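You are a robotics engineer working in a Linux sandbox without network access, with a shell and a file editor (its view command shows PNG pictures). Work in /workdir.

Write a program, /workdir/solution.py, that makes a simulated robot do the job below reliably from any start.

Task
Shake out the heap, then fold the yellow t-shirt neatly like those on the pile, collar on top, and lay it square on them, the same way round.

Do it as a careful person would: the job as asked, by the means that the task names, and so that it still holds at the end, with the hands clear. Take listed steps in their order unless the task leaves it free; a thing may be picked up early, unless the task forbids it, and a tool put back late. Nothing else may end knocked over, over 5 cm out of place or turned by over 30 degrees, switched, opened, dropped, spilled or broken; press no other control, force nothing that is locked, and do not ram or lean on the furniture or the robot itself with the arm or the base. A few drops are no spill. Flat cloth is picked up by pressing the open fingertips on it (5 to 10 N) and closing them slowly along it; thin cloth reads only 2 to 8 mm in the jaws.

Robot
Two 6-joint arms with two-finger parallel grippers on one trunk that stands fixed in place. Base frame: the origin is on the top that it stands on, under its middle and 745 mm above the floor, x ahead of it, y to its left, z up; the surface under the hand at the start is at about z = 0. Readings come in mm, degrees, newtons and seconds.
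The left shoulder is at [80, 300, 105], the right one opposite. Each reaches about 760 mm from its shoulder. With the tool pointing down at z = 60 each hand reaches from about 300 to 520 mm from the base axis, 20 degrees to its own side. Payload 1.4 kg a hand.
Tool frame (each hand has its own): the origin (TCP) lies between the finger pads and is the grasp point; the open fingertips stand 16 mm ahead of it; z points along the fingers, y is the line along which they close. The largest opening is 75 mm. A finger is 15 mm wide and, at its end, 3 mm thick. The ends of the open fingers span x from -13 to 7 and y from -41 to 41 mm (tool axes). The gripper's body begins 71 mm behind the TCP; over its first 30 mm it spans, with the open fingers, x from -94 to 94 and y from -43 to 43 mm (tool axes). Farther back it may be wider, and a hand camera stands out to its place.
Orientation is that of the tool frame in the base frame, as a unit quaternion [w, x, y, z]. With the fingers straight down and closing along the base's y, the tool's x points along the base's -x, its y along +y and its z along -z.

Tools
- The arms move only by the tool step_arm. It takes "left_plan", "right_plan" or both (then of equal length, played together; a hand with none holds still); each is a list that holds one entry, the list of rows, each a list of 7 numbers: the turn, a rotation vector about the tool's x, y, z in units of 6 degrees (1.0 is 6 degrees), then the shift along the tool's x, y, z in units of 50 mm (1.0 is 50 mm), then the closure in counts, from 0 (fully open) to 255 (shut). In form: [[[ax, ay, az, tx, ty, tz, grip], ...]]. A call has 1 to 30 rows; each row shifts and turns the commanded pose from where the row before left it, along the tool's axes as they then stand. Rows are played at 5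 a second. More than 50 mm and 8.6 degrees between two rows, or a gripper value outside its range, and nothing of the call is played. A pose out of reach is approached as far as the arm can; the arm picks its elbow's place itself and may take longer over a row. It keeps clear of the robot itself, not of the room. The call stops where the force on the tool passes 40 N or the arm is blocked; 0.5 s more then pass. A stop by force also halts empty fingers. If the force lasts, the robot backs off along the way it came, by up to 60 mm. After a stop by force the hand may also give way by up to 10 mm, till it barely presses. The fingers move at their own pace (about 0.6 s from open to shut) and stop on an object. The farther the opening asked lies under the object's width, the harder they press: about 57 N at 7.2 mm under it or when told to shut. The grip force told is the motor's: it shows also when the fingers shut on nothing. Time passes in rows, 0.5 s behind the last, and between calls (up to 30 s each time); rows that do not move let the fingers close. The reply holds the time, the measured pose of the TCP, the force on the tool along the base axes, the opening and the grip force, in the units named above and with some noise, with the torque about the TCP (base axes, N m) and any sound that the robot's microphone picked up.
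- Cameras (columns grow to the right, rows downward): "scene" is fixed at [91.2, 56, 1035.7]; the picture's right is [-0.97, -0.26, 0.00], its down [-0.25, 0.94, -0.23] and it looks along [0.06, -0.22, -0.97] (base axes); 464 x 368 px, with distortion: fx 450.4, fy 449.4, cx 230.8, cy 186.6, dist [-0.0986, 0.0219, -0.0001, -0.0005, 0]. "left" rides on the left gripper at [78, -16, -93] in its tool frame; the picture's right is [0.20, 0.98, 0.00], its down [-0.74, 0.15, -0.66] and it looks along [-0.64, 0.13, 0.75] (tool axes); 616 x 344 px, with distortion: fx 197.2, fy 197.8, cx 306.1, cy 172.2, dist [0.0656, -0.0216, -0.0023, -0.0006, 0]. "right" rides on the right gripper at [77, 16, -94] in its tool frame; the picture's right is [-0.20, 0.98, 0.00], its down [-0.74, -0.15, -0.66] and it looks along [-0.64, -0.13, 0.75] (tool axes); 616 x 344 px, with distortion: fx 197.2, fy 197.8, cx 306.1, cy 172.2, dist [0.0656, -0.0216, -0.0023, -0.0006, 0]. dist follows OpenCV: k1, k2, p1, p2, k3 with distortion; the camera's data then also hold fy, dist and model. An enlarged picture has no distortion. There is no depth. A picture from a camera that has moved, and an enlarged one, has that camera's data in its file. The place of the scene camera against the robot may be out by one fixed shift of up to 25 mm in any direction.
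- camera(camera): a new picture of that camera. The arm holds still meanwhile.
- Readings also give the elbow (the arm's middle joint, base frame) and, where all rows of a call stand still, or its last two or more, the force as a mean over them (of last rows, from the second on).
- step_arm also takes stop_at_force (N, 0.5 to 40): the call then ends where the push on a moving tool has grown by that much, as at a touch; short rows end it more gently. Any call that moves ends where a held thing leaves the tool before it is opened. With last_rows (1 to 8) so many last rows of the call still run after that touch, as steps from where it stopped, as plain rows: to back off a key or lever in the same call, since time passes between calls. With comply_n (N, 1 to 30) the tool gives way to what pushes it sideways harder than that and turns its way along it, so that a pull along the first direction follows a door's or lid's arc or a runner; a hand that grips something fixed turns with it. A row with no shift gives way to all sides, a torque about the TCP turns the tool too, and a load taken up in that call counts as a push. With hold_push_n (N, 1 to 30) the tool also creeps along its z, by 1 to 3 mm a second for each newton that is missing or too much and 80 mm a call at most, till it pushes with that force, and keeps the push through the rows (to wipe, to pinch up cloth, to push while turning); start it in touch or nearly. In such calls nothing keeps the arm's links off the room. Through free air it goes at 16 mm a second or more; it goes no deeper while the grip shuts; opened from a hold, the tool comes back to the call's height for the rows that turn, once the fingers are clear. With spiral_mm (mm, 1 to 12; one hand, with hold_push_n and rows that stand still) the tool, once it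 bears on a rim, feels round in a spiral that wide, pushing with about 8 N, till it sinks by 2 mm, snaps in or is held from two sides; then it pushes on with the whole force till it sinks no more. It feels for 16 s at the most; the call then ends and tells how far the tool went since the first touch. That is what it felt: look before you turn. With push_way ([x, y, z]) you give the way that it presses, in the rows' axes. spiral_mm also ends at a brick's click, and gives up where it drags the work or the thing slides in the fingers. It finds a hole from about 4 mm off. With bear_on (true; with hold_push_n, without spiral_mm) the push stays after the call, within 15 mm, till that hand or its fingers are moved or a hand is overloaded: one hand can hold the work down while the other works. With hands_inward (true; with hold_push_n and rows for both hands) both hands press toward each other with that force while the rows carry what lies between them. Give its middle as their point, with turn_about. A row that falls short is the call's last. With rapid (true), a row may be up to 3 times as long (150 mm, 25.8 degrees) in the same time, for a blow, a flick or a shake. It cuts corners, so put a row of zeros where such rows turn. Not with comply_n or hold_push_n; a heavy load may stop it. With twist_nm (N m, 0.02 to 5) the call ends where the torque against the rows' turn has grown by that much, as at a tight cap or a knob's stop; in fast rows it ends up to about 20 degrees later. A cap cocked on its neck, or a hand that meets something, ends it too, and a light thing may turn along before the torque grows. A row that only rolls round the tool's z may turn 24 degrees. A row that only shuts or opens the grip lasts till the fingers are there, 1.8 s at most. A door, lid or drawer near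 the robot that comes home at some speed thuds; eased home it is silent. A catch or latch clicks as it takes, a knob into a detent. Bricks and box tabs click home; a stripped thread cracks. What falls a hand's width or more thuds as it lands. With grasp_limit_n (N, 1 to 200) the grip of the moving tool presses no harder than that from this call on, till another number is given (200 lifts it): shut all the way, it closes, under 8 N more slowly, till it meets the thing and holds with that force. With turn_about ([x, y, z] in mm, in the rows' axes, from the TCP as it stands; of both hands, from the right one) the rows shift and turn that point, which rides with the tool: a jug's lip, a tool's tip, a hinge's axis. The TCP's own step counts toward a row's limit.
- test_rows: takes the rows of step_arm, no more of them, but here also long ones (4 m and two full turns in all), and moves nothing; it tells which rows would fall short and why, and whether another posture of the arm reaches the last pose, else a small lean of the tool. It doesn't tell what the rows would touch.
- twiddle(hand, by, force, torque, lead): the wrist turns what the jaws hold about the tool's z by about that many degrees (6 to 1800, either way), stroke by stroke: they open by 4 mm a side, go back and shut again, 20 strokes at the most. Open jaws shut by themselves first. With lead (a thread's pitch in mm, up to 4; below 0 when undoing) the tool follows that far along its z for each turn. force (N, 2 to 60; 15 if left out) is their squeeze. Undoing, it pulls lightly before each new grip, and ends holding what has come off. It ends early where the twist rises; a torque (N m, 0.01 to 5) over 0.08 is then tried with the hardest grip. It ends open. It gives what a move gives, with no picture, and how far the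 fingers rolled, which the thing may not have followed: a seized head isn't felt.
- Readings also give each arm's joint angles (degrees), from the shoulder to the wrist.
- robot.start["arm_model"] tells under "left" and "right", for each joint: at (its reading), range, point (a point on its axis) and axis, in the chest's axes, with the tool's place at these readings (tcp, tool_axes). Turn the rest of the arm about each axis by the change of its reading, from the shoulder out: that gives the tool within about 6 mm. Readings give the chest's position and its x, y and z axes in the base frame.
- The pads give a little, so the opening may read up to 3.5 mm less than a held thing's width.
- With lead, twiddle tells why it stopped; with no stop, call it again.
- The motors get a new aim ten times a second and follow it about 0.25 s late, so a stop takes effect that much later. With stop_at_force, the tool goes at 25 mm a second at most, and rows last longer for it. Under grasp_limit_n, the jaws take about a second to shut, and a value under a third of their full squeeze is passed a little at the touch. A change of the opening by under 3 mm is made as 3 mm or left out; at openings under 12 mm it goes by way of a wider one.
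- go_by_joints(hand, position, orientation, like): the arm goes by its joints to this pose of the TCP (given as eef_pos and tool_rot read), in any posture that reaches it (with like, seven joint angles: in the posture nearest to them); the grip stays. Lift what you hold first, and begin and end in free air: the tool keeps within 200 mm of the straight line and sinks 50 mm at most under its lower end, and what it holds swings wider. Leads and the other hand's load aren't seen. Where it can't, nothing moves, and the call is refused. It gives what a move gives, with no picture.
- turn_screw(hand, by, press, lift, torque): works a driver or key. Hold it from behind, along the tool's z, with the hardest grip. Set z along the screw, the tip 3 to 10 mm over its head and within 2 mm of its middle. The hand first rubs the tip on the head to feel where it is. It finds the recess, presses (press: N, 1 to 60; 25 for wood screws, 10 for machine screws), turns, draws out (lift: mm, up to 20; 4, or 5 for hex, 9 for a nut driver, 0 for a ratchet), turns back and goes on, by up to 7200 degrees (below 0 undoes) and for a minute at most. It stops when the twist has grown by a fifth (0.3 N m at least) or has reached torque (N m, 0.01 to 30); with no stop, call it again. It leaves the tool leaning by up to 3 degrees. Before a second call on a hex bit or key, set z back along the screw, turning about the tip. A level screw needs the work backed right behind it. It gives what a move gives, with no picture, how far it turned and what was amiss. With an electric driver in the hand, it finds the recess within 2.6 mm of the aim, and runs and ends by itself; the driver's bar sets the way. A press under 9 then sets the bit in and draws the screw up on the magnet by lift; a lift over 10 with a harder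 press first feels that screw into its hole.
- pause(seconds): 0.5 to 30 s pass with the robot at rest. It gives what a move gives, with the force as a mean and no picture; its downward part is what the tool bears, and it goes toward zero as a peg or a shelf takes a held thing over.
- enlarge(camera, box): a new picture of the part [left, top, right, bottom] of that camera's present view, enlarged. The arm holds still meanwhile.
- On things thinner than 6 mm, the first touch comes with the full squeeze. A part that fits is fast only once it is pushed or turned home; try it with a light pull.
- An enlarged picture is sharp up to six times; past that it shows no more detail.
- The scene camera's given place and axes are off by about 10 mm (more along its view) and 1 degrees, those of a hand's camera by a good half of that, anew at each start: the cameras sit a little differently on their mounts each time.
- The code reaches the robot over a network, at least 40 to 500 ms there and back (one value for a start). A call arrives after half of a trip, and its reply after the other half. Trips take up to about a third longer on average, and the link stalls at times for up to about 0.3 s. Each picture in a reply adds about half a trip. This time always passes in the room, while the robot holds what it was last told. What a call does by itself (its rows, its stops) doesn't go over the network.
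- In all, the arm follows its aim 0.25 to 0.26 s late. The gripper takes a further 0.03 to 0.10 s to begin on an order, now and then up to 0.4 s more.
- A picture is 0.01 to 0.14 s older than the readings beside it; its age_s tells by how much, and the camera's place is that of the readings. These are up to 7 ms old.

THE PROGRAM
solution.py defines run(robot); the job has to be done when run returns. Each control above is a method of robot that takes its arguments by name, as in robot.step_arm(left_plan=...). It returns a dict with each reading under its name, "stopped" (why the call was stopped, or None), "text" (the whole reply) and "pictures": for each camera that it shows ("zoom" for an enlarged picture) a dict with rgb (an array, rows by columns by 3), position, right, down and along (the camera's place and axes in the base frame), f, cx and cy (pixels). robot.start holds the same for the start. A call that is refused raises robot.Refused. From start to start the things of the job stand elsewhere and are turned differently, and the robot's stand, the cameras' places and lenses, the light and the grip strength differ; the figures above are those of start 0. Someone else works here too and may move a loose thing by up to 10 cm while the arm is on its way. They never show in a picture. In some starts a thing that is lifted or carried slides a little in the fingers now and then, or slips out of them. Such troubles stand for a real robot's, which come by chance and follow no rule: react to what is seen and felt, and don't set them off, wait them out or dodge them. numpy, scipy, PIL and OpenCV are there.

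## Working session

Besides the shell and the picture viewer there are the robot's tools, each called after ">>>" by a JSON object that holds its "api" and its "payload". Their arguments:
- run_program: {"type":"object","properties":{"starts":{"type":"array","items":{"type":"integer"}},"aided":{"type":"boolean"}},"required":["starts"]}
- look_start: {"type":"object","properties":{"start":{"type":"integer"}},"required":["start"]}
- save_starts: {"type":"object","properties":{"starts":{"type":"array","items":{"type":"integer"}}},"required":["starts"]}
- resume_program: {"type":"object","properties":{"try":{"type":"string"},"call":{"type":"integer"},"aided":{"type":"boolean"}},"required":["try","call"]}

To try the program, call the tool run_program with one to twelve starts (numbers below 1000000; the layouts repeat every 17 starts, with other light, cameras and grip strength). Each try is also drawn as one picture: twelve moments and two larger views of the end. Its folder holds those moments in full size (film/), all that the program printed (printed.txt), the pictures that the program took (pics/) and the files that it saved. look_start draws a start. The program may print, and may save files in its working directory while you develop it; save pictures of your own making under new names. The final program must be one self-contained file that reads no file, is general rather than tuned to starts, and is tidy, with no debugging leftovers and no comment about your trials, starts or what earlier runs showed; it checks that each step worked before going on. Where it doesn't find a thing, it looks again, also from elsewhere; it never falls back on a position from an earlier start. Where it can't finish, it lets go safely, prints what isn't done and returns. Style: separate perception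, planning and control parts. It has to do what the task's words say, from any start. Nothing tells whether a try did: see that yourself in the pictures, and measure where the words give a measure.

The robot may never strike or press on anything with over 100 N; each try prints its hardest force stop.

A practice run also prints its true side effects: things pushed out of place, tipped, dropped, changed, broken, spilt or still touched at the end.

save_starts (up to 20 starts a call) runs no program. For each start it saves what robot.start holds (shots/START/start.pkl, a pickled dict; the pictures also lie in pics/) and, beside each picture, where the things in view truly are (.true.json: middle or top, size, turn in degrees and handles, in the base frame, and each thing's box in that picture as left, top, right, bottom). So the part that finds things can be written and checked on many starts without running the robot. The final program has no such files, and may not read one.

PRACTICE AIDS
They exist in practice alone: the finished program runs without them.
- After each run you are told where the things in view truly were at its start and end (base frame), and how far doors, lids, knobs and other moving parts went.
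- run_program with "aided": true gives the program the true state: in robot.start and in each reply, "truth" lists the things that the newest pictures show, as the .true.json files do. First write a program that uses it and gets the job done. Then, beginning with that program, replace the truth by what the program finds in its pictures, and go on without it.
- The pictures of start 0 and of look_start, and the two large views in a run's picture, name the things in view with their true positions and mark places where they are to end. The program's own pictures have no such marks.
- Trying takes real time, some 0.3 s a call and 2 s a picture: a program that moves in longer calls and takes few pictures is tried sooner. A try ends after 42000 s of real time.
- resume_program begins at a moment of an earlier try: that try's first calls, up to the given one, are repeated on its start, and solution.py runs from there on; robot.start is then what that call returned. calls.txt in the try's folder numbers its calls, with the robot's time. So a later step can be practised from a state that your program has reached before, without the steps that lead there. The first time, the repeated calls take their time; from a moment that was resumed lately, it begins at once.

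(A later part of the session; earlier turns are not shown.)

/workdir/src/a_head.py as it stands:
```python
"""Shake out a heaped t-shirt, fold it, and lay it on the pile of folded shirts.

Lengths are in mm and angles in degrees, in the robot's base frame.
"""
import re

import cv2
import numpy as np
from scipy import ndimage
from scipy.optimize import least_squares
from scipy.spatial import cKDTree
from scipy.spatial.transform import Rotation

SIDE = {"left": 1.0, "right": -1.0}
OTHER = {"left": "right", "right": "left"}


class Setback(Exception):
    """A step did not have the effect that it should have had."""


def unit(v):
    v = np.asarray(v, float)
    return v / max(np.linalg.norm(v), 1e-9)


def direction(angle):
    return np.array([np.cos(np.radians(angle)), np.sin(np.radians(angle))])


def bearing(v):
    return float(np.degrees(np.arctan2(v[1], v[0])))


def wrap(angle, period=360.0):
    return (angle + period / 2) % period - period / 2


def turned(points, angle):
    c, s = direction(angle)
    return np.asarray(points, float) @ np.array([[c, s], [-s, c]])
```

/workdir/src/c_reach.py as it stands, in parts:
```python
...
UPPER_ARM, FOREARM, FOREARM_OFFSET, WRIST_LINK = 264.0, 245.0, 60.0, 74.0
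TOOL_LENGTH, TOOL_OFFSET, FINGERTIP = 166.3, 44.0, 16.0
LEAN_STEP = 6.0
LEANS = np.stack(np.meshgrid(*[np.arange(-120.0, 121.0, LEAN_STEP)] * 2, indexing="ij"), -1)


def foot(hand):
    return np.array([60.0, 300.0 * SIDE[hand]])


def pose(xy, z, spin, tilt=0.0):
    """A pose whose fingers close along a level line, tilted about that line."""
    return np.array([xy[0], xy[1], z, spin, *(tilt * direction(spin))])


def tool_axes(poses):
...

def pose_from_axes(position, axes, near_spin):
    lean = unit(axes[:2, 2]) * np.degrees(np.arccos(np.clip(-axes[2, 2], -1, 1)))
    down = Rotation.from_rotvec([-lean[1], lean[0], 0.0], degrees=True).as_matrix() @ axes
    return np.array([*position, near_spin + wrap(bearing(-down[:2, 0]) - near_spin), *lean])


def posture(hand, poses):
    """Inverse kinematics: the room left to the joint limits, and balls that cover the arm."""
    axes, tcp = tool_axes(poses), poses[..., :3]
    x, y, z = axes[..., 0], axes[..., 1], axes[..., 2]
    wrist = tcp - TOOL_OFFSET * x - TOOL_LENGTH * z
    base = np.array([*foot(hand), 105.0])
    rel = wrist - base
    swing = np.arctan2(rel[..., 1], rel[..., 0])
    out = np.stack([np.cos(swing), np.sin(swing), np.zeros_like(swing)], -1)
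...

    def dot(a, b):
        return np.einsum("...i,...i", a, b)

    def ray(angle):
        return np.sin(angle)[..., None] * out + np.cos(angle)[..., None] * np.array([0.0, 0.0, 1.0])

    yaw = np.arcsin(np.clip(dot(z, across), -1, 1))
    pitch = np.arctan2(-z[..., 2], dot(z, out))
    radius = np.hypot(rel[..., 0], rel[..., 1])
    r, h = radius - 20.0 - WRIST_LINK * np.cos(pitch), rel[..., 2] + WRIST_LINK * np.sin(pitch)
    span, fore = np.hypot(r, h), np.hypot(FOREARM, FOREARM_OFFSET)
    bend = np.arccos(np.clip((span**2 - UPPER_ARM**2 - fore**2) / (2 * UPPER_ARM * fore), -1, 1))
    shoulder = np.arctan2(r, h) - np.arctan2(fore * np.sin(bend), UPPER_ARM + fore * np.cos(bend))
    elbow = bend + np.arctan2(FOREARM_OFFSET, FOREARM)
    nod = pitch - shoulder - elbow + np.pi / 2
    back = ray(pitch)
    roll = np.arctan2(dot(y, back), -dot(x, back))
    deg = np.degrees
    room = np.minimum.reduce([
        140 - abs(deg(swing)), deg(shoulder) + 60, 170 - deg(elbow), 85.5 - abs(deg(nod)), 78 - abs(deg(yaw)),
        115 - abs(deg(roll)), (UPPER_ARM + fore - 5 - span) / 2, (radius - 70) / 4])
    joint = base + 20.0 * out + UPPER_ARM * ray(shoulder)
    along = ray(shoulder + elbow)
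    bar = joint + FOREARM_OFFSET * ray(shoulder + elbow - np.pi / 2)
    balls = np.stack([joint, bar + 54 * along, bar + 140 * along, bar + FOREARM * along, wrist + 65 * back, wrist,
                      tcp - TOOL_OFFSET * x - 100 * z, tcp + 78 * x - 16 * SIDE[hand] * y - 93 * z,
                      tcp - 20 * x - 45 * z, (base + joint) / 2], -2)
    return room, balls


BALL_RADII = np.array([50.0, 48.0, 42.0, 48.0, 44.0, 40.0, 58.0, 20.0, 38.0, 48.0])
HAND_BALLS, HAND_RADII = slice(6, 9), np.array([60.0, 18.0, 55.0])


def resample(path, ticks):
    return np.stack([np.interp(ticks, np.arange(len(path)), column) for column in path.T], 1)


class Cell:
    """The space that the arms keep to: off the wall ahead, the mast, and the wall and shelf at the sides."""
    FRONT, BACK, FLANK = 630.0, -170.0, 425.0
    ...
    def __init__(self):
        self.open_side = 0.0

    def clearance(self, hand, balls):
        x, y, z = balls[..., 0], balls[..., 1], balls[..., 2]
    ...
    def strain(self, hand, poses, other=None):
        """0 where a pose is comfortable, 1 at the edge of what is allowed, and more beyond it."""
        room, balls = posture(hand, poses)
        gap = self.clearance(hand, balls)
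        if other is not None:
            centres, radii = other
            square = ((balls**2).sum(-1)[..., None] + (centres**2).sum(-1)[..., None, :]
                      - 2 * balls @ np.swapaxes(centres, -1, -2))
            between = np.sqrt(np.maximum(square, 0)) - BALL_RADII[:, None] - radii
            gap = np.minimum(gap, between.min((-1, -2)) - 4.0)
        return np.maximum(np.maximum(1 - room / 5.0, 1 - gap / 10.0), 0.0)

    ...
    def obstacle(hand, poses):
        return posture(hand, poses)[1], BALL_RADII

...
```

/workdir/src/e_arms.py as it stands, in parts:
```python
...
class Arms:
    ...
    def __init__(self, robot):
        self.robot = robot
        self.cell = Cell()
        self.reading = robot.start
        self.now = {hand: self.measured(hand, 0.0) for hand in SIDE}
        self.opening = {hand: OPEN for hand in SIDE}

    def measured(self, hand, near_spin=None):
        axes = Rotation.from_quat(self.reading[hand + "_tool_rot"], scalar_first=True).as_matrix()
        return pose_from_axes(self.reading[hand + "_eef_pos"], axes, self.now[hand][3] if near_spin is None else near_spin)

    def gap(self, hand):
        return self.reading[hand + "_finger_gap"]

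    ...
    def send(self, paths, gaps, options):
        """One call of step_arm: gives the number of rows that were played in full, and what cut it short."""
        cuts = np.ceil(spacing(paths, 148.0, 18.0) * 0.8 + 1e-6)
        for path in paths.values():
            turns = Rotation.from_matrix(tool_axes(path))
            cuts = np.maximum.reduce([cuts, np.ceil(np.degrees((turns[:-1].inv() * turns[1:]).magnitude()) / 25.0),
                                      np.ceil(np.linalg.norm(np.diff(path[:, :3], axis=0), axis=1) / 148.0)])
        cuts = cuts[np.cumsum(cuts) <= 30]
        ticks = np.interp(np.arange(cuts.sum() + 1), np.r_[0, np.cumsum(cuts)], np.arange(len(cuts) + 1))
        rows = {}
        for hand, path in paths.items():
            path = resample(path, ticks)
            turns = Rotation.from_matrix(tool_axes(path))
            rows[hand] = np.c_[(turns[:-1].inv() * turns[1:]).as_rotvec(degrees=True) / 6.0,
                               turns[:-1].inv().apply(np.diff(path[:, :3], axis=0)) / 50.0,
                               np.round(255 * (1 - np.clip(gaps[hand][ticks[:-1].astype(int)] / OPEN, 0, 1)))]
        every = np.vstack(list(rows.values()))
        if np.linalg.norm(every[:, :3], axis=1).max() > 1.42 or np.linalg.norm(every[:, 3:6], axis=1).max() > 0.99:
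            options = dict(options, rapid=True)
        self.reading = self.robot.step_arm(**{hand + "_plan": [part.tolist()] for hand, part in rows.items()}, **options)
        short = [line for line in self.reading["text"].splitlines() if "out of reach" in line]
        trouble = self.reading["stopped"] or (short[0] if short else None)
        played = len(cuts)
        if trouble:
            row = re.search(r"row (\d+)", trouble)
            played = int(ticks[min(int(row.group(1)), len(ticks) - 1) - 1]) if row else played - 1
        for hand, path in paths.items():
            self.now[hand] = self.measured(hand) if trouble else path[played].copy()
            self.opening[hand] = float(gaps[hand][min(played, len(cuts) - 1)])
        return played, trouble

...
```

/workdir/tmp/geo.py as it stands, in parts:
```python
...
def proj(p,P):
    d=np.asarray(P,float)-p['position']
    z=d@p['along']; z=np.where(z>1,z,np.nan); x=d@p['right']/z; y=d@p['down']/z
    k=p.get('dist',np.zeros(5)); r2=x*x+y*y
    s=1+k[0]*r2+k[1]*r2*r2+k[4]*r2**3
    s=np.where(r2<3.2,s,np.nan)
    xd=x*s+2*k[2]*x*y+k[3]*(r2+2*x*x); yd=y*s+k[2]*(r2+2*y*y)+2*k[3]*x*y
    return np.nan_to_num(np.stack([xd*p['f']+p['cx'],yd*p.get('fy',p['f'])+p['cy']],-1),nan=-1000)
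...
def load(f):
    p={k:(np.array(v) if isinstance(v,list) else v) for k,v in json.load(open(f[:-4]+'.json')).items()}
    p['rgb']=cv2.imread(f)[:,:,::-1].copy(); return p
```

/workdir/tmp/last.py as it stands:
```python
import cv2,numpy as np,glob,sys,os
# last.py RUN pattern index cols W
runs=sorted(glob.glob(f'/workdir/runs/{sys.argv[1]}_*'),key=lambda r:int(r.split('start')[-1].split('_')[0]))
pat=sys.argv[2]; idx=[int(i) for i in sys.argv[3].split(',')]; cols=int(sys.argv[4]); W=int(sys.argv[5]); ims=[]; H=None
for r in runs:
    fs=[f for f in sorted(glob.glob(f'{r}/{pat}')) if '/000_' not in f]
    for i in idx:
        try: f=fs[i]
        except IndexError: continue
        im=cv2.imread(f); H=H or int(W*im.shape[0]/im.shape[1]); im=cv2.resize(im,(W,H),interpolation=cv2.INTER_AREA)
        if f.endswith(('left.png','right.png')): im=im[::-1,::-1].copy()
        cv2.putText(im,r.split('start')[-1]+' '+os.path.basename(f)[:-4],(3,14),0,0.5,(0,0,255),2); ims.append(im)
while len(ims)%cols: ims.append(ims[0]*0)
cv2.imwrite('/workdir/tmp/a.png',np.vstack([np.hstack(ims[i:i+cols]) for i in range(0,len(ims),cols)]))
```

```bash
cd /workdir/tmp
cat > c4.py <<'E'
from c1 import *
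from c_reach import *
import os
xs=np.arange(600,49,-50); ys=np.arange(500,-401,-50)
for g in (1,-1):
    V=[]
    for n in os.listdir('/workdir/shots'):
        if (1 if int(n)%17 in (3,4,6,7,9,10,14,16) else -1)!=g: continue
        p=pickle.load(open(f'/workdir/shots/{n}/start.pkl','rb'))['pictures']['scene']
        X,Y=np.meshgrid(xs,ys*g,indexing='ij'); uv=proj(p,np.stack([X,Y,X*0],-1)); V.append((uv[...,0]>0)&(uv[...,0]<464)&(uv[...,1]>0)&(uv[...,1]<368))
    print('visible, side',g,len(V)); print('    ',' '.join(f'{y:4d}' for y in ys))
    for x,r in zip(xs,np.mean(V,0)): print(f'{x:4d}',' '.join(f'{int(100*v):4d}' for v in r))
C=Cell(); C.open_side=1
print('left arm: least radial tilt at z=14 / number of closing directions (of 12) with tilt<=45')
print('    ',' '.join(f'{y:5d}' for y in ys))
for x in xs:
    o=[]
    for y in ys:
        hd=bearing(np.array([x,y])-foot('left'))
        t=[t for t in range(-20,80,5) if C.strain('left',pose([x,y],14,hd,t))<.9]
        ds={round(d)%180 for d in range(-105,106,15) for tt in range(-20,46,10) if C.strain('left',pose([x,y],14,hd+d,tt))<.9}
        o.append(f'{min(t,key=abs) if t else "--":>2}/{len(ds):<2}')
    print(f'{x:4d}',' '.join(o))
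E
python c4.py
```

```text
visible, side 1 18
      500  450  400  350  300  250  200  150  100   50    0  -50 -100 -150 -200 -250 -300 -350 -400
 600   55   61   72   83   88   77   77   77   83   88   88   83   66   55   50   50   50   44   44
 550   66   77   77   88   88   88   88   94   94   94   94   88   77   55   50   50   50   50   44
 500   77   77   83   88   88   88   94  100  100  100  100  100   94   72   55   55   55   55   44
 450   77   77   88   88   88   88  100  100  100  100  100  100  100  100   61   55   55   55   55
 400   77   83   88   88   88  100  100  100  100  100  100  100  100  100   77   61   61   61   61
 350   77   88   88   88  100  100  100  100  100  100  100  100  100  100   94   72   61   61   61
 300   88   88   88   94  100  100  100  100  100  100  100  100  100  100  100   83   66   61   61
 250   88   88   88  100  100  100  100  100  100  100  100  100  100  100  100   88   72   66   61
 200   88   88  100  100  100  100  100  100  100  100  100  100  100  100  100   94   83   72   66
 150   88   88  100  100  100  100  100  100  100  100  100  100  100  100  100  100   83   83   66
 100   83   94   94  100  100  100  100  100  100  100  100  100  100  100  100  100   94   77   55
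  50   83   83   94   94  100  100  100  100  100  100  100  100  100  100  100  100   88   77   61
visible, side -1 19
      500  450  400  350  300  250  200  150  100   50    0  -50 -100 -150 -200 -250 -300 -350 -400
 600   68   73   89   89   94  100  100   94   94   94   94   89   84   78   68   52   47   42   36
 550   73   78   89   94   94  100  100  100  100  100  100   94   89   89   73   63   52   42   42
 500   78   84   94   94   94  100  100  100  100  100  100  100  100   94   84   68   57   52   42
 450   84   89   94   94   94  100  100  100  100  100  100  100  100  100   89   78   68   63   57
 400   89   89   94   94   94  100  100  100  100  100  100  100  100  100   94   78   68   63   57
 350   89   89   94   94   94  100  100  100  100  100  100  100  100  100  100   84   68   57   57
 300   89   89   94   94   94  100  100  100  100  100  100  100  100  100  100   89   63   57   57
 250   89   94   94   94   94   94  100  100  100  100  100  100  100  100  100   89   68   57   57
 200   84   94   94   94   94   94  100  100  100  100  100  100  100  100  100   89   68   63   57
 150   84   94   94   94   94   94  100  100  100  100  100  100  100  100  100   84   68   63   57
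 100   84   94   94   94   94   94  100  100  100  100  100  100  100  100  100   84   78   63   57
  50   73   94   94   94   94   94  100  100  100  100  100  100  100  100  100   78   73   63   52
left arm: least radial tilt at z=14 / number of closing directions (of 12) with tilt<=45
       500   450   400   350   300   250   200   150   100    50     0   -50  -100  -150  -200  -250  -300  -350  -400
 600 45/2  40/3  40/2  40/2  40/3  40/2  40/2  40/3  45/2  45/2  45/2  45/0  50/0  --/0  --/0  --/0  --/0  --/0  --/0 
 550 25/9  25/9  25/9  25/10 25/9  25/10 25/9  25/9  25/9  25/8  30/7  35/5  40/1  50/0  --/0  --/0  --/0  --/0  --/0 
 500 10/12 10/12 10/12 10/12 10/12 10/12 10/12 10/12 10/12 15/12 20/11 25/9  35/7  40/3  50/0  --/0  --/0  --/0  --/0 
 450  0/12  0/12  0/12  0/12  0/12  0/12  0/12  0/12  0/12  0/12 10/12 15/11 25/9  35/7  40/1  50/0  --/0  --/0  --/0 
 400  0/12  0/12  0/12  0/12  0/12  0/12  0/12  0/12  0/12  0/12  0/12 10/12 15/11 25/9  35/5  45/0  --/0  --/0  --/0 
 350  0/12  0/12  0/12  0/12  0/12  0/12  0/12  0/12  0/12  0/12  0/12  0/12 10/12 20/9  30/7  40/3  50/0  --/0  --/0 
 300  0/12  0/12  0/12  0/12  0/12  0/12  0/12  0/12  0/12  0/12  0/12  0/12  5/12 15/11 25/9  35/5  45/0  --/0  --/0 
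 250  0/12  0/12  0/12  0/12  0/12  0/12  0/12  0/12  0/12  0/12  0/12  0/12  0/12 10/12 20/8  30/6  40/3  --/0  --/0 
 200  0/12  0/12  0/12 -15/12 -20/11 -15/12  0/12  0/12  0/12  0/12  0/12  0/12  0/12  5/12 15/9  25/6  40/3  --/0  --/0 
 150  0/12  0/10 --/0  --/0  --/0  --/0  --/0   0/10  0/12  0/12  0/12  0/12  0/12 50/6  --/0  --/0  --/0  --/0  --/0 
 100  0/12 --/0  --/0  --/0  --/0  --/0  --/0  --/0  --/8  --/2  --/0  --/3  10/10 --/0  --/0  --/0  --/0  --/0  --/0 
  50  0/12 --/0  --/0  --/0  --/0  --/0  --/0  --/0  --/0  --/0  --/0  --/0  --/0  --/0  --/0  --/0  --/0  --/0  --/0 
```

```bash
cd /workdir/tmp; cat > c5.py <<'E'
import sys; sys.path.insert(0,'/workdir/src')
from c_reach import *
xs=np.arange(600,149,-50); ys=np.arange(300,-301,-50)
C=Cell(); C.open_side=1
L=LEANS.reshape(-1,2); L=L[np.linalg.norm(L,axis=1)<100]
for h in ('right','left'):
  print(h,'max z / lean there (pile left)'); print('    ',' '.join(f'{y:6d}' for y in ys))
  for x in xs:
    o=[]
    for y in ys:
        hd=bearing(np.array([x,y])-foot(h)); best=(0,0)
        for z in range(520,0,-20):
            P=np.c_[np.tile([x,y,z,hd],(len(L),1)),L]; ok=C.strain(h,P)<.9
            if ok.any(): best=(z,int(np.linalg.norm(L[ok],axis=1).min())); break
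        o.append(f'{best[0]:3d}/{best[1]:<2}')
    print(f'{x:4d}',' '.join(o))
E
python c5.py; cd ..; python tmp/last.py 006 'film/*.png' 3,4,5,6,7,8 12 160; for s in 4 6 7; do head -3 runs/006_start$s/log.txt | cut -c1-200; done; sed -n 1,80p runs/006_start10/solution.py
```

```text
right max z / lean there (pile left)
        300    250    200    150    100     50      0    -50   -100   -150   -200   -250   -300
 600   0/0  140/97 280/97 340/96 400/98 440/99 460/99 460/96 460/96 460/96 440/94 440/97 320/93
 550   0/0  280/97 340/97 400/97 440/97 480/99 480/97 480/96 500/97 500/99 480/97 480/98 320/94
 500 260/97 340/96 400/97 440/97 480/97 500/96 520/98 500/96 520/98 520/96 520/97 320/97 320/98
 450 340/99 400/99 440/97 480/97 500/97 520/99 520/96 520/96 520/94 400/75 360/72 300/97 320/98
 400 380/99 440/99 480/99 500/96 520/98 520/94 520/96 520/91 520/99 360/98 340/96 320/96 320/98
 350 400/96 460/99 500/99 520/96 520/94 520/93 520/90 440/78 360/78 320/97 340/99 340/96 320/97
 300 420/96 480/99 520/99 520/94 520/93 520/91 480/84 440/78 320/96 320/97 300/99 280/97 260/96
 250 440/96 480/96 520/96 520/93 520/91 500/87 420/72 320/96 280/96 280/96 240/78 220/73 180/56
 200 460/97 500/97 520/94 520/94 520/94 360/51 340/96 300/98 280/96 240/80 140/32  80/24  80/26
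 150 460/96 500/96 520/93 520/93 520/93 320/63 340/94 300/87 240/78 140/36  80/26  60/48  40/55
left max z / lean there (pile left)
        300    250    200    150    100     50      0    -50   -100   -150   -200   -250   -300
 600 520/98 520/97 520/98 500/96 500/98 480/98 460/98 440/99 400/98 340/96 280/97 140/97   0/0 
 550 520/91 520/91 520/93 520/93 520/96 520/99 500/98 480/99 440/97 400/97 340/97 280/97   0/0 
 500 520/87 520/87 520/87 520/88 520/91 520/93 520/96 500/96 480/97 440/97 400/97 340/96 260/97
 450 520/84 520/83 520/83 520/84 520/85 520/88 520/91 520/96 500/97 480/97 440/97 400/99 300/93
 400 520/81 520/80 520/81 520/81 520/83 520/84 520/88 520/91 520/96 500/96 480/99 440/99 300/89
 350 520/78 520/78 520/78 520/80 520/80 520/83 520/84 520/88 520/91 520/96 500/99 460/99 300/89
 300 520/78 520/78 520/78 520/78 520/80 520/80 520/83 520/85 520/88 520/93 520/99 480/99 320/97
 250 500/81 520/84 520/80 520/78 520/78 520/80 520/80 520/83 520/86 520/91 520/96 480/96 320/96
 200 260/36 280/37 340/46 520/83 520/78 520/78 520/80 520/81 520/85 520/89 520/94 500/97 320/94
 150  40/55  60/48 240/33 360/51 520/78 520/78 520/78 520/81 520/84 520/89 520/93 500/96 320/93
# AB
# {'left': array([151.4,  48.1,  14. , -31.3,  17.1, -10.4]), 'right': array([292.8, -62.4,  14. , 118.7,  -0. ,   0. ])}
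1 step_arm real=8 t=2.3 left_plan=8 right_plan=8 rapid=True | l [149.3, 49.9, 94.2] F=[1, 1, -1] gap=65.0 | r [292.6, -62.5, 96.4] F=[3, 2, 0] gap=65.0
# A
1 step_arm real=5 t=1.5 right_plan=3 rapid=True | r [440.3, -310.0, 150.2] F=[0, 0, 0] gap=75.1
# {'left': array([280.7, 114.2,  14. , -72.3,   6.1, -19. ])}
# N
1 step_arm real=7 t=2.7 left_plan=10 rapid=True | l [400.3, 48.1, 280.9] F=[0, -1, 1] gap=75.0
2 camera real=9 t=None camera=left TRUE own=[[260, 91, 2], [309, 14, 2], [346, -5, 1], [262, 158, 1]] neck=[427, 94, 2] open=0.21 top=73.0
import sys; sys.path.insert(0,'/workdir/src')
from e_arms import *
from dev import *
@guarded
def run(robot):
    s=start_no(); A=Arms(robot); g=1 if s%17 in (3,4,6,7,9,10,14,16) else -1; A.cell.open_side=g
    free='left' if g>0 else 'right'; tight=OTHER[free]
    t=robot.shirt(); c=np.array(t['centre'][:2]); a=bearing(np.array(t['neck'][:2])-c)+11.3
    W=lambda p: c+turned(np.array(p)-[233,32],a)
    G={'A':(W([172,96]),35+a,14),'B':(W([257,-62]),20+a,14),'N':(W([345,-5]),90+a,14),'T':(W([285,22]),70+a,48),'H':(W([200,-52]),0+a,25)}
    def best(h,k):
        p,cl,z=G[k]; cands=[]
        for d in (0,-15,15,-30,30):
            for fl in (0,180):
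                hd=bearing(p-foot(h)); sp=hd+wrap(cl+d+90+fl-hd)
                for ti in range(-40,41,10):
                    P=pose(p,z,sp,ti); st=A.cell.strain(h,np.array([P,P+[0,0,70,0,0,0]])).max()
                    cands.append((st*5+abs(d)/30+abs(ti)/80+abs(sp-hd)/90-0.02*np.clip(P[4:]@unit(c-p),-30,20),tuple(P)))
        return sorted(cands)[:40]
    def park(h): return pose([440,SIDE[h]*310],150,0,55)
    def snap():
        robot.camera(camera='scene')
    up=np.array([0,0,1,0,0,0.])
    var={10:'AB',4:'AB',3:'AB',1:'AB',15:'AB',5:'AB',6:'A',7:'N',9:'T',16:'B',8:'H',14:'AN'}[s]
    robot.note(var)
    if s in (7,8):
        A.move({free:[pose([380,g*300],250,0,60),pose([400,g*50],280,-g*70,50)]}); robot.camera(camera=free)
        for z in (400,440,480):
            A.move({free:[np.array([400,g*0,z,-g*50+g*90,*(88*direction(-g*50))])]}); robot.camera(camera=free)
        A.move({free:[pose([380,g*250],300,0,60)]})
    if len(var)==2:
        ks=sorted(var,key=lambda k:-G[k][0][1]); cl,cr=best('left',ks[0]),best('right',ks[1]); o=[]
        for c1,p1 in cl:
            st=A.cell.strain('right',np.array([q for _,q in cr]),A.cell.obstacle('left',np.array(p1)))
            o+=[(c1+c2+5*x,p1,p2) for (c2,p2),x in zip(cr,st)]
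        P=dict(zip(('left','right'),map(np.array,min(o)[1:])))
    else:
        A.move({tight:[park(tight)]}); P={free:np.array(best(free,var)[0][1])}
    robot.note(P)
    A.move({h:[p+80*up] for h,p in P.items()},opening={h:65 for h in P})
    for h in P: robot.camera(camera=h)
    A.move({h:[p+15*up,p] for h,p in P.items()},pace=35,firm=[1])
    A.grip({h:0 for h in P},rows=4)
    if len(var)==2:
        y0=g*70
        def at(x,w,z): return {h:[np.array([x,y0*min(1,z/250)+SIDE[h]*w/2,z,P[h][3]-wrap(a,180),np.interp(z,[0,350],[10,80]),-SIDE[h]*np.interp(z,[0,350],[15,0])])] for h in P}
        def cat(*ks): return {h:sum((k[h] for k in ks),[]) for h in P}
        A.move(cat(at(360,220,150),at(440,300,290))); snap()
        w=300
        for i in range(6):
            try: A.move(at(440,w+35,290))
            except Setback: break
            w+=35
            pull=A.force('right')[1]-A.force('left')[1]; short=w-(A.measured('left')[1]-A.measured('right')[1]); robot.note(w,pull,short)
            if pull>12 or short>10: break
        snap(); robot.camera(camera=free)
        w-=25
        if s in (10,4,1,15):
            A.move(cat(at(440,w,200),at(440,w,300),at(440,w,200),at(440,w,300)),pace=140,turn_pace=30); snap()
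        A.move(cat(at(540,w,300),at(470,w,190),at(300,w,90),at(160,w,35)),pace=60 if s in(10,1,3) else 110,turn_pace=22)
    else:
        h=free; sp=P[h][3]; hd=bearing(P[h][:2]-foot(h))
        def at(x,y,z):
            d=unit(np.array([x,y])-foot(h)); return np.array([x,y,z,sp+bearing(d)-hd,*(d*np.interp(z,[0,480],[10,85]))])
        A.move({h:[at(380,g*50,520)]}); snap()
        A.move({tight:[pose([400,-g*220],190,g*70,50)]}); robot.camera(camera=tight)
        A.move({h:[at(380,g*50,400),at(380,g*50,520)]*2},pace=140,turn_pace=30); robot.camera(camera=tight)
        A.move({tight:[park(tight)],h:[at(340,-g*130,480)]})
        A.move({h:[at(340,-g*80,300),at(340,g*150,100),at(340,g*300,40)]})
    A.grip({h:60 for h in P},rows=2)
    A.move({h:[A.now[h]+50*up,(A.now[h]+park(h))/2+30*up,park(h)] for h in P},pace=80)
    snap(); robot.pause(seconds=1); robot.pause(seconds=1)
    robot.enlarge(camera='scene',box=[60,40,404,328])
```

```bash
cd /workdir; python - <<'E'
s=open('src/c_reach.py').read()
a=s.index('def posture(hand, poses):'); b=s.index('BALL_RADII =')
s=s[:a]+'''def dot(a, b):
    return np.einsum("...i,...i", a, b)


def arm_plane(swing):
    """The level directions along and across the arm, and a function for the directions in its plane."""
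    out = np.stack([np.cos(swing), np.sin(swing), np.zeros_like(swing)], -1)
    across = np.stack([-out[..., 1], out[..., 0], out[..., 2]], -1)
    return out, across, lambda angle: np.sin(angle)[..., None] * out + np.cos(angle)[..., None] * UP[:3]


def joint_angles(hand, tcp, axes):
    """Inverse kinematics: the six joint angles in radians, and the room left to full stretch and to the arm's axis."""
    x, y, z = axes[..., 0], axes[..., 1], axes[..., 2]
    rel = tcp - TOOL_OFFSET * x - TOOL_LENGTH * z - [*foot(hand), SHOULDER_HEIGHT]
    swing = np.arctan2(rel[..., 1], rel[..., 0])
    out, across, ray = arm_plane(swing)
    pitch = np.arctan2(-z[..., 2], dot(z, out))
    radius = np.hypot(rel[..., 0], rel[..., 1])
    r, h = radius - SHOULDER_OFFSET - WRIST_LINK * np.cos(pitch), rel[..., 2] + WRIST_LINK * np.sin(pitch)
    span, fore = np.hypot(r, h), np.hypot(FOREARM, FOREARM_OFFSET)
    bend = np.arccos(np.clip((span**2 - UPPER_ARM**2 - fore**2) / (2 * UPPER_ARM * fore), -1, 1))
    shoulder = np.arctan2(r, h) - np.arctan2(fore * np.sin(bend), UPPER_ARM + fore * np.cos(bend))
    elbow = bend + np.arctan2(FOREARM_OFFSET, FOREARM)
    back = ray(pitch)
    angles = [swing, shoulder, elbow, pitch - shoulder - elbow + np.pi / 2, np.arcsin(np.clip(dot(z, across), -1, 1)),
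              np.arctan2(dot(y, back), -dot(x, back))]
    return np.stack(angles, -1), np.minimum((UPPER_ARM + fore - 5 - span) / 2, (radius - 70) / 4)


def linkage(hand, angles):
    """Forward kinematics: the TCP, the tool's axes, and the centres of balls that cover the arm."""
    swing, shoulder, elbow, nod, yaw, roll = np.moveaxis(angles, -1, 0)
    out, across, ray = arm_plane(swing)
    base = np.array([*foot(hand), SHOULDER_HEIGHT])
    joint = base + SHOULDER_OFFSET * out + UPPER_ARM * ray(shoulder)
    along, ahead, back = ray(shoulder + elbow), ray(shoulder + elbow + nod), ray(shoulder + elbow + nod - np.pi / 2)
    bar = joint + FOREARM_OFFSET * ray(shoulder + elbow - np.pi / 2)
    wrist = bar + FOREARM * along + WRIST_LINK * ahead
    yaw, roll = yaw[..., None], roll[..., None]
    z, aside = np.cos(yaw) * ahead + np.sin(yaw) * across, np.cos(yaw) * across - np.sin(yaw) * ahead
    x, y = np.sin(roll) * aside - np.cos(roll) * back, np.cos(roll) * aside + np.sin(roll) * back
    tcp = wrist + TOOL_OFFSET * x + TOOL_LENGTH * z
    balls = [joint, bar + 54 * along, bar + 140 * along, bar + FOREARM * along, wrist + 65 * back, wrist,
             tcp - TOOL_OFFSET * x - 100 * z, tcp + 78 * x - 16 * SIDE[hand] * y - 93 * z, tcp - 20 * x - 45 * z,
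             (base + joint) / 2]
    return tcp, np.stack([x, y, z], -1), np.stack(balls, -2)


'''+s[b:]
s=s.replace('''TOOL_LENGTH, TOOL_OFFSET, FINGERTIP = 166.3, 44.0, 16.0
''','''TOOL_LENGTH, TOOL_OFFSET, FINGERTIP = 166.3, 44.0, 16.0
SHOULDER_HEIGHT, SHOULDER_OFFSET = 105.0, 20.0
JOINT_LIMITS = np.array([[-140.0, -60.0, 0.0, -85.5, -78.0, -115.0], [140.0, 115.0, 170.0, 85.5, 78.0, 115.0]])
UP = np.array([0.0, 0.0, 1.0, 0.0, 0.0, 0.0])
''')
s=s.replace('''        self.open_side = 0.0
''','''        self.open_side = 0.0
        self.offsets = {hand: np.zeros(6) for hand in SIDE}
''')
s=s.replace('''        room, balls = posture(hand, poses)
        gap =''','''        angles, room = joint_angles(hand, poses[..., :3], tool_axes(poses))
        motors = np.degrees(angles - self.offsets[hand])
        room = np.minimum(room, np.minimum(motors - JOINT_LIMITS[0], JOINT_LIMITS[1] - motors).min(-1))
        balls = linkage(hand, angles)[2]
        gap =''')
s=s.replace("return posture(hand, poses)[1], BALL_RADII","return linkage(hand, joint_angles(hand, poses[..., :3], tool_axes(poses))[0])[2], BALL_RADII")
s=s.replace('''BALL_RADII =''','''def offset_tool(hand, tcp, axes, offsets):
    """Where the tool is when each joint is turned on by its offset."""
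    angles = joint_angles(hand, tcp, axes)[0]
    moved, turned_axes, _ = linkage(hand, angles + offsets)
    return tcp + moved - linkage(hand, angles)[0], turned_axes


BALL_RADII =''',1)
s=s.replace('''def pose_from_axes(''','''def on_tips(poses):
    """The poses moved back so that the fingertips, not the TCP, are at their points."""
    poses = np.array(poses, float)
    poses[..., :3] -= FINGERTIP * tool_axes(poses)[..., 2]
    return poses


def tips_of(poses):
    return poses[..., :3] + FINGERTIP * tool_axes(poses)[..., 2]


def pose_from_axes(''')
open('src/c_reach.py','w').write(s)
s=open('src/e_arms.py').read()
s=s.replace('''        self.now = {hand: self.measured(hand, 0.0) for hand in SIDE}
''','''        self.aim = {hand: self.read(hand) for hand in SIDE}
        self.now = {hand: self.true_pose(hand, self.aim[hand], 0.0) for hand in SIDE}
''')
a=s.index('    def measured('); b=s.index('    def gap(')
s=s[:a]+'''    def read(self, hand):
        """The TCP and the tool's axes as the motors tell them."""
        return (np.array(self.reading[hand + "_eef_pos"]),
                Rotation.from_quat(self.reading[hand + "_tool_rot"], scalar_first=True).as_matrix())

    def true_pose(self, hand, tool, near_spin):
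        return pose_from_axes(*offset_tool(hand, *tool, self.cell.offsets[hand]), near_spin)

    def measured(self, hand):
        return self.true_pose(hand, self.read(hand), self.now[hand][3])

    def set_offsets(self, offsets):
        self.cell.offsets = offsets
        self.now = {hand: self.true_pose(hand, self.aim[hand], self.now[hand][3]) for hand in SIDE}

'''+s[b:]
s=s.replace('''        rows = {}
        for hand, path in paths.items():
            path = resample(path, ticks)
            turns = Rotation.from_matrix(tool_axes(path))
''','''        rows, aims = {}, {}
        for hand, path in paths.items():
            path = resample(path, ticks)
            points, axes = offset_tool(hand, path[:, :3], tool_axes(path), -self.cell.offsets[hand])
            points[0], axes[0] = self.aim[hand]
            aims[hand], turns = (points[-1], axes[-1]), Rotation.from_matrix(axes)
''').replace("turns[:-1].inv().apply(np.diff(path[:, :3], axis=0))","turns[:-1].inv().apply(np.diff(points, axis=0))")
s=s.replace('''            self.now[hand] = self.measured(hand) if trouble''','''            self.aim[hand] = self.read(hand) if trouble else aims[hand]
            self.now[hand] = self.measured(hand) if trouble''').replace('/ 25.0)','/ 23.5)').replace('148.0','140.0')
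open('src/e_arms.py','w').write(s)
E
cat > src/b_sight.py <<'E'
from a_head import *
# =============================================================================
# Perception: cameras and the map of the table
# =============================================================================


class View:
    """A picture with its camera, whose place is corrected by a turn and a shift."""

    def __init__(self, picture, turn=np.eye(3), shift=np.zeros(3)):
        self.rgb = np.ascontiguousarray(picture["rgb"])
        self.position = turn @ picture["position"] + shift
        self.axes = np.array([picture["right"], picture["down"], picture["along"]]) @ turn.T
        self.focal = np.array([picture["f"], picture.get("fy", picture["f"])])
        self.centre = np.array([picture["cx"], picture["cy"]])
        self.dist = np.array(picture.get("dist", np.zeros(5)), float)
        self.size = np.array(self.rgb.shape[1::-1])

    def pixels(self, points):
        """Where points show in the picture; those that the camera cannot see lie far outside it."""
        x, y, z = np.moveaxis((np.asarray(points) - self.position) @ self.axes.T, -1, 0)
        x, y = x / np.maximum(z, 1.0), y / np.maximum(z, 1.0)
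        k1, k2, p1, p2, k3 = self.dist
        r2 = x * x + y * y
        scale = 1 + r2 * (k1 + r2 * (k2 + r2 * k3))
        bent = np.stack([x * scale + 2 * p1 * x * y + p2 * (r2 + 2 * x * x),
                         y * scale + 2 * p2 * x * y + p1 * (r2 + 2 * y * y)], -1)
        return np.where(((r2 < 3.2) & (z > 1))[..., None], bent * self.focal + self.centre, -1000.0)

    def shows(self, points, margin=0.0):
        pixels = self.pixels(points)
        return ((pixels >= margin) & (pixels <= self.size - 1 - margin)).all(-1)

    def rays(self, pixels):
        flat = (np.asarray(pixels, float).reshape(-1, 1, 2) - self.centre) / self.focal
        flat = cv2.undistortPoints(flat, np.eye(3), self.dist).reshape(-1, 2)
        return flat @ self.axes[:2] + self.axes[2]

    def on_level(self, pixels, z=0.0):
        rays = self.rays(pixels)
        return self.position + rays * (z - self.position[2]) / np.minimum(rays[:, 2:], -1e-3)

    def sample(self, points, image=None):
        pixels = self.pixels(points).astype(np.float32)
        return cv2.remap(self.rgb if image is None else image, pixels, None, cv2.INTER_LINEAR,
                         borderMode=cv2.BORDER_REPLICATE)


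def hue_mask(rgb, hues, saturation, value=45):
    h, s, v = np.moveaxis(cv2.cvtColor(rgb.astype(np.float32), cv2.COLOR_RGB2HSV), -1, 0)
    return ((h - hues[0]) % 360 < (hues[1] - hues[0]) % 360) & (s > saturation) & (v > value)


def yellow(rgb):
    return hue_mask(rgb, (39, 72), 0.5)


def closed_fingertip(zoom, empty, tip, pointing):
    """The pixel where the dark, shut fingers end, near the expected point; `empty` shows the table without them."""
    rows, columns = np.indices(zoom.rgb.shape[:2])
    pixels = np.stack([columns, rows], -1).astype(float)
    behind = empty.sample(zoom.on_level(pixels).reshape(*rows.shape, 3)).max(-1).astype(np.float32)
    value = cv2.GaussianBlur(zoom.rgb.max(-1).astype(np.float32), (0, 0), 1.0)
    table = np.percentile(behind, 70)
    gain = np.percentile(value / np.maximum(behind, 1), 70)
    plain = ndimage.minimum_filter(behind, 9) > 0.72 * table
    dark = ndimage.binary_opening((value < 0.72 * gain * behind) & plain)
    expected = zoom.pixels(tip)
    along = unit(expected - zoom.pixels(tip - 30 * pointing))
    per_mm = zoom.focal[0] / np.linalg.norm(tip - zoom.position)
    ahead, aside = (pixels - expected) @ along / per_mm, (pixels - expected) @ turned(along, 90) / per_mm
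    labels, count = ndimage.label(dark & (abs(aside) < 60) & (ahead < 65) & (ahead > -110))
    if not count:
        return None
    fingers = labels == np.bincount(labels.ravel())[1:].argmax() + 1
    end = ahead[fingers].max()
    point, neck = fingers & (ahead > end - 2.5), fingers & (abs(ahead - end + 8) < 1)
    around = ndimage.binary_dilation(point, iterations=5)
    if end > 60 or not neck.any() or np.ptp(aside[neck]) > 22 or not plain[around].all():
        return None
    found = pixels[point].mean(0) + 1.5 * per_mm * along
    return found if (found > 4).all() and (found < zoom.size - 5).all() else None
E
cat > src/d_calib.py <<'E'
from b_sight import *
from c_reach import *
# =============================================================================
# Perception: calibration of the arms and the scene camera
# =============================================================================


def camera_correction(view, values):
    turn = Rotation.from_rotvec(values[:3], degrees=True).as_matrix()
    return turn, view.position - turn @ view.position + values[3:]


def fit_calibration(scene, sightings, touches):
    """Joint offsets and the scene camera's correction, from fingertips seen by it and from touches of the table."""

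    def parts(values):
        return {"left": np.radians(values[:6]), "right": np.radians(values[6:12])}, camera_correction(scene, values[12:18])

    def misses(values):
        offsets, (turn, shift) = parts(values)
        found = []
        for hand, tool, ray in sightings:
            tcp, axes = offset_tool(hand, *tool, offsets[hand])
            found += list(np.cross(turn.T @ (tcp + FINGERTIP * axes[:, 2] - shift) - scene.position, unit(ray)) / 2.5)
        for hand, tool in touches:
            tcp, axes = offset_tool(hand, *tool, offsets[hand])
            found.append((tcp[2] + FINGERTIP * axes[2, 2] - 3.0 * np.hypot(*axes[2, :2])) / 0.8)
        return np.array(found)

    def residuals(values):
        offsets = parts(values)[0]
        usual = []
        for hand in SIDE:
            poses = np.array([pose([x, y * SIDE[hand]], 60.0, 0.0) for x, y in ((300, 300), (430, 200), (300, 0))])
            usual += list((offset_tool(hand, poses[:, :3], tool_axes(poses), offsets[hand])[0] - poses[:, :3]).ravel() / 12.0)
        found = misses(values)
        tempered = np.sign(found) * 2 * np.sqrt(np.log1p(found**2 / 4))
        return np.r_[tempered if robust else found, usual, values[:12] / 3.0, values[12:15] / 1.0, values[15:] / 18.0]

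    values = np.zeros(18)
    for robust in (False, True):
        values = least_squares(residuals, values, x_scale=[1.0] * 15 + [10.0] * 3).x
    return (*parts(values), misses(values))
E
cd tmp; python - <<'E'
import sys; sys.path.insert(0,'/workdir/src')
from d_calib import *
np.set_printoptions(precision=1,suppress=True,linewidth=200)
P=np.array([[300,100,50,30,20,-10],[450,-50,200,-80,50,10.]])
for h in SIDE:
    t,a=offset_tool(h,P[:,:3],tool_axes(P),np.zeros(6)); q=joint_angles(h,P[:,:3],tool_axes(P))[0]; print(abs(linkage(h,q)[0]-P[:,:3]).max(),abs(a-tool_axes(P)).max())
import pickle
D=pickle.load(open('c3.pkl','rb')); sc=View(pickle.load(open('/workdir/shots/10/start.pkl','rb'))['pictures']['scene'])
for n,L in D.items():
    T=[(e[1],(np.array(e[2][e[1]+'_eef_pos']),Rotation.from_quat(e[2][e[1]+'_tool_rot'],scalar_first=True).as_matrix())) for e in L if e[0]=='touch']
    o,c,m=fit_calibration(sc,[],T); print(n,np.degrees(o['left']),np.degrees(o['right']),m*.8)
E
grep -B1 -A1 'stop_at_force' ../runs/009_start10/log.txt | head -8 | cut -c1-330
```

```text
3.6431700903116706 3.3306690738754696e-16
1.7053025658242404e-13 2.220446049250313e-16
10 [ 1.   0.2  1.2  2.8 -1.8 -1. ] [ 0.4  0.3 -0.1  0.6 -1.  -0. ] [-1.1 -0.9 -0.1  0.3  1.   0.   0.5 -0.6 -1.5  0.2 -0.4  1.9  0.2  0.6]
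3 [-0.4  0.1 -0.  -0.6  0.9  0.1] [ 0.3  0.4 -0.3  0.5 -0.6 -0. ] [-1.  -1.  -0.1  0.4  1.  -0.   0.6 -1.1 -1.3  0.6  0.1  0.6 -0.1  0.5]
15 [ 0.3  1.2 -1.1  2.2 -0.5 -0.2] [ 1.3  0.4 -0.4  0.4 -3.1  0.1] [-0.1 -1.2  0.3  0.3  0.2 -0.6 -0.2 -0.4 -0.1  0.8 -0.1  0.6]
5 [ 0.4  0.4  0.1  1.8 -0.8 -0.4] [-0.1  0.5 -0.2  2.   0.1  0.4] [-1.1 -1.3  0.3 -0.2  1.6  0.2  0.4 -1.3 -1.2 -0.1  0.3  1.4  0.2  0.4]
8 [-0.8  0.5 -0.6 -0.   1.8  0.1] [-0.1  0.6 -0.7  1.   0.3  0. ] [-1.4 -0.5  0.2 -0.1  0.9 -0.   0.4 -1.2 -0.8 -0.3  0.3  1.2 -0.   0.6]
13 [-0.1  0.2  0.9  2.1  0.4 -0.6] [ 0.9  0.5 -0.7 -0.7 -2.1 -0.2] [-0.3 -1.2  0.2 -0.2  3.7  0.1  0.5 -1.1 -0.5 -0.1  0.3  0.7 -0.2  0.6]
7 step_arm real=8 t=3.9 right_plan=6 rapid=True | r [460.2, -169.7, 30.7] F=[-2, -1, 1] gap=40.0
8 step_arm real=10 t=5.6 right_plan=8 stop_at_force=6 | r [459.2, -170.3, 15.6] F=[-1, 1, 2] gap=40.0 STOP stopped in row 6 (right hand): the force on the tool changed by as much as was asked; the commanded pose now lies on the row's line, as far along as the tool got
# touch right [ 460.  -170.    12.3   18.    38.    12.4] [ 459.2 -170.3   15.6   18.2   37.9   12.4]
--
12 step_arm real=17 t=9.1 right_plan=8 rapid=True | r [460.2, -169.0, 34.4] F=[2, 0, 1] gap=40.0
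13 step_arm real=21 t=11.0 right_plan=8 stop_at_force=6 | r [460.4, -169.6, 16.8] F=[-2, -1, 0] gap=40.0 STOP stopped in row 7 (right hand): the force on the tool changed by as much as was asked; the commanded pose now lies on the row's line, as far along as the tool got
# touch right [ 460.  -170.    15.5   18.    14.3    4.6] [ 460.4 -169.6   16.8   17.5   14.6    4.3]
--
```

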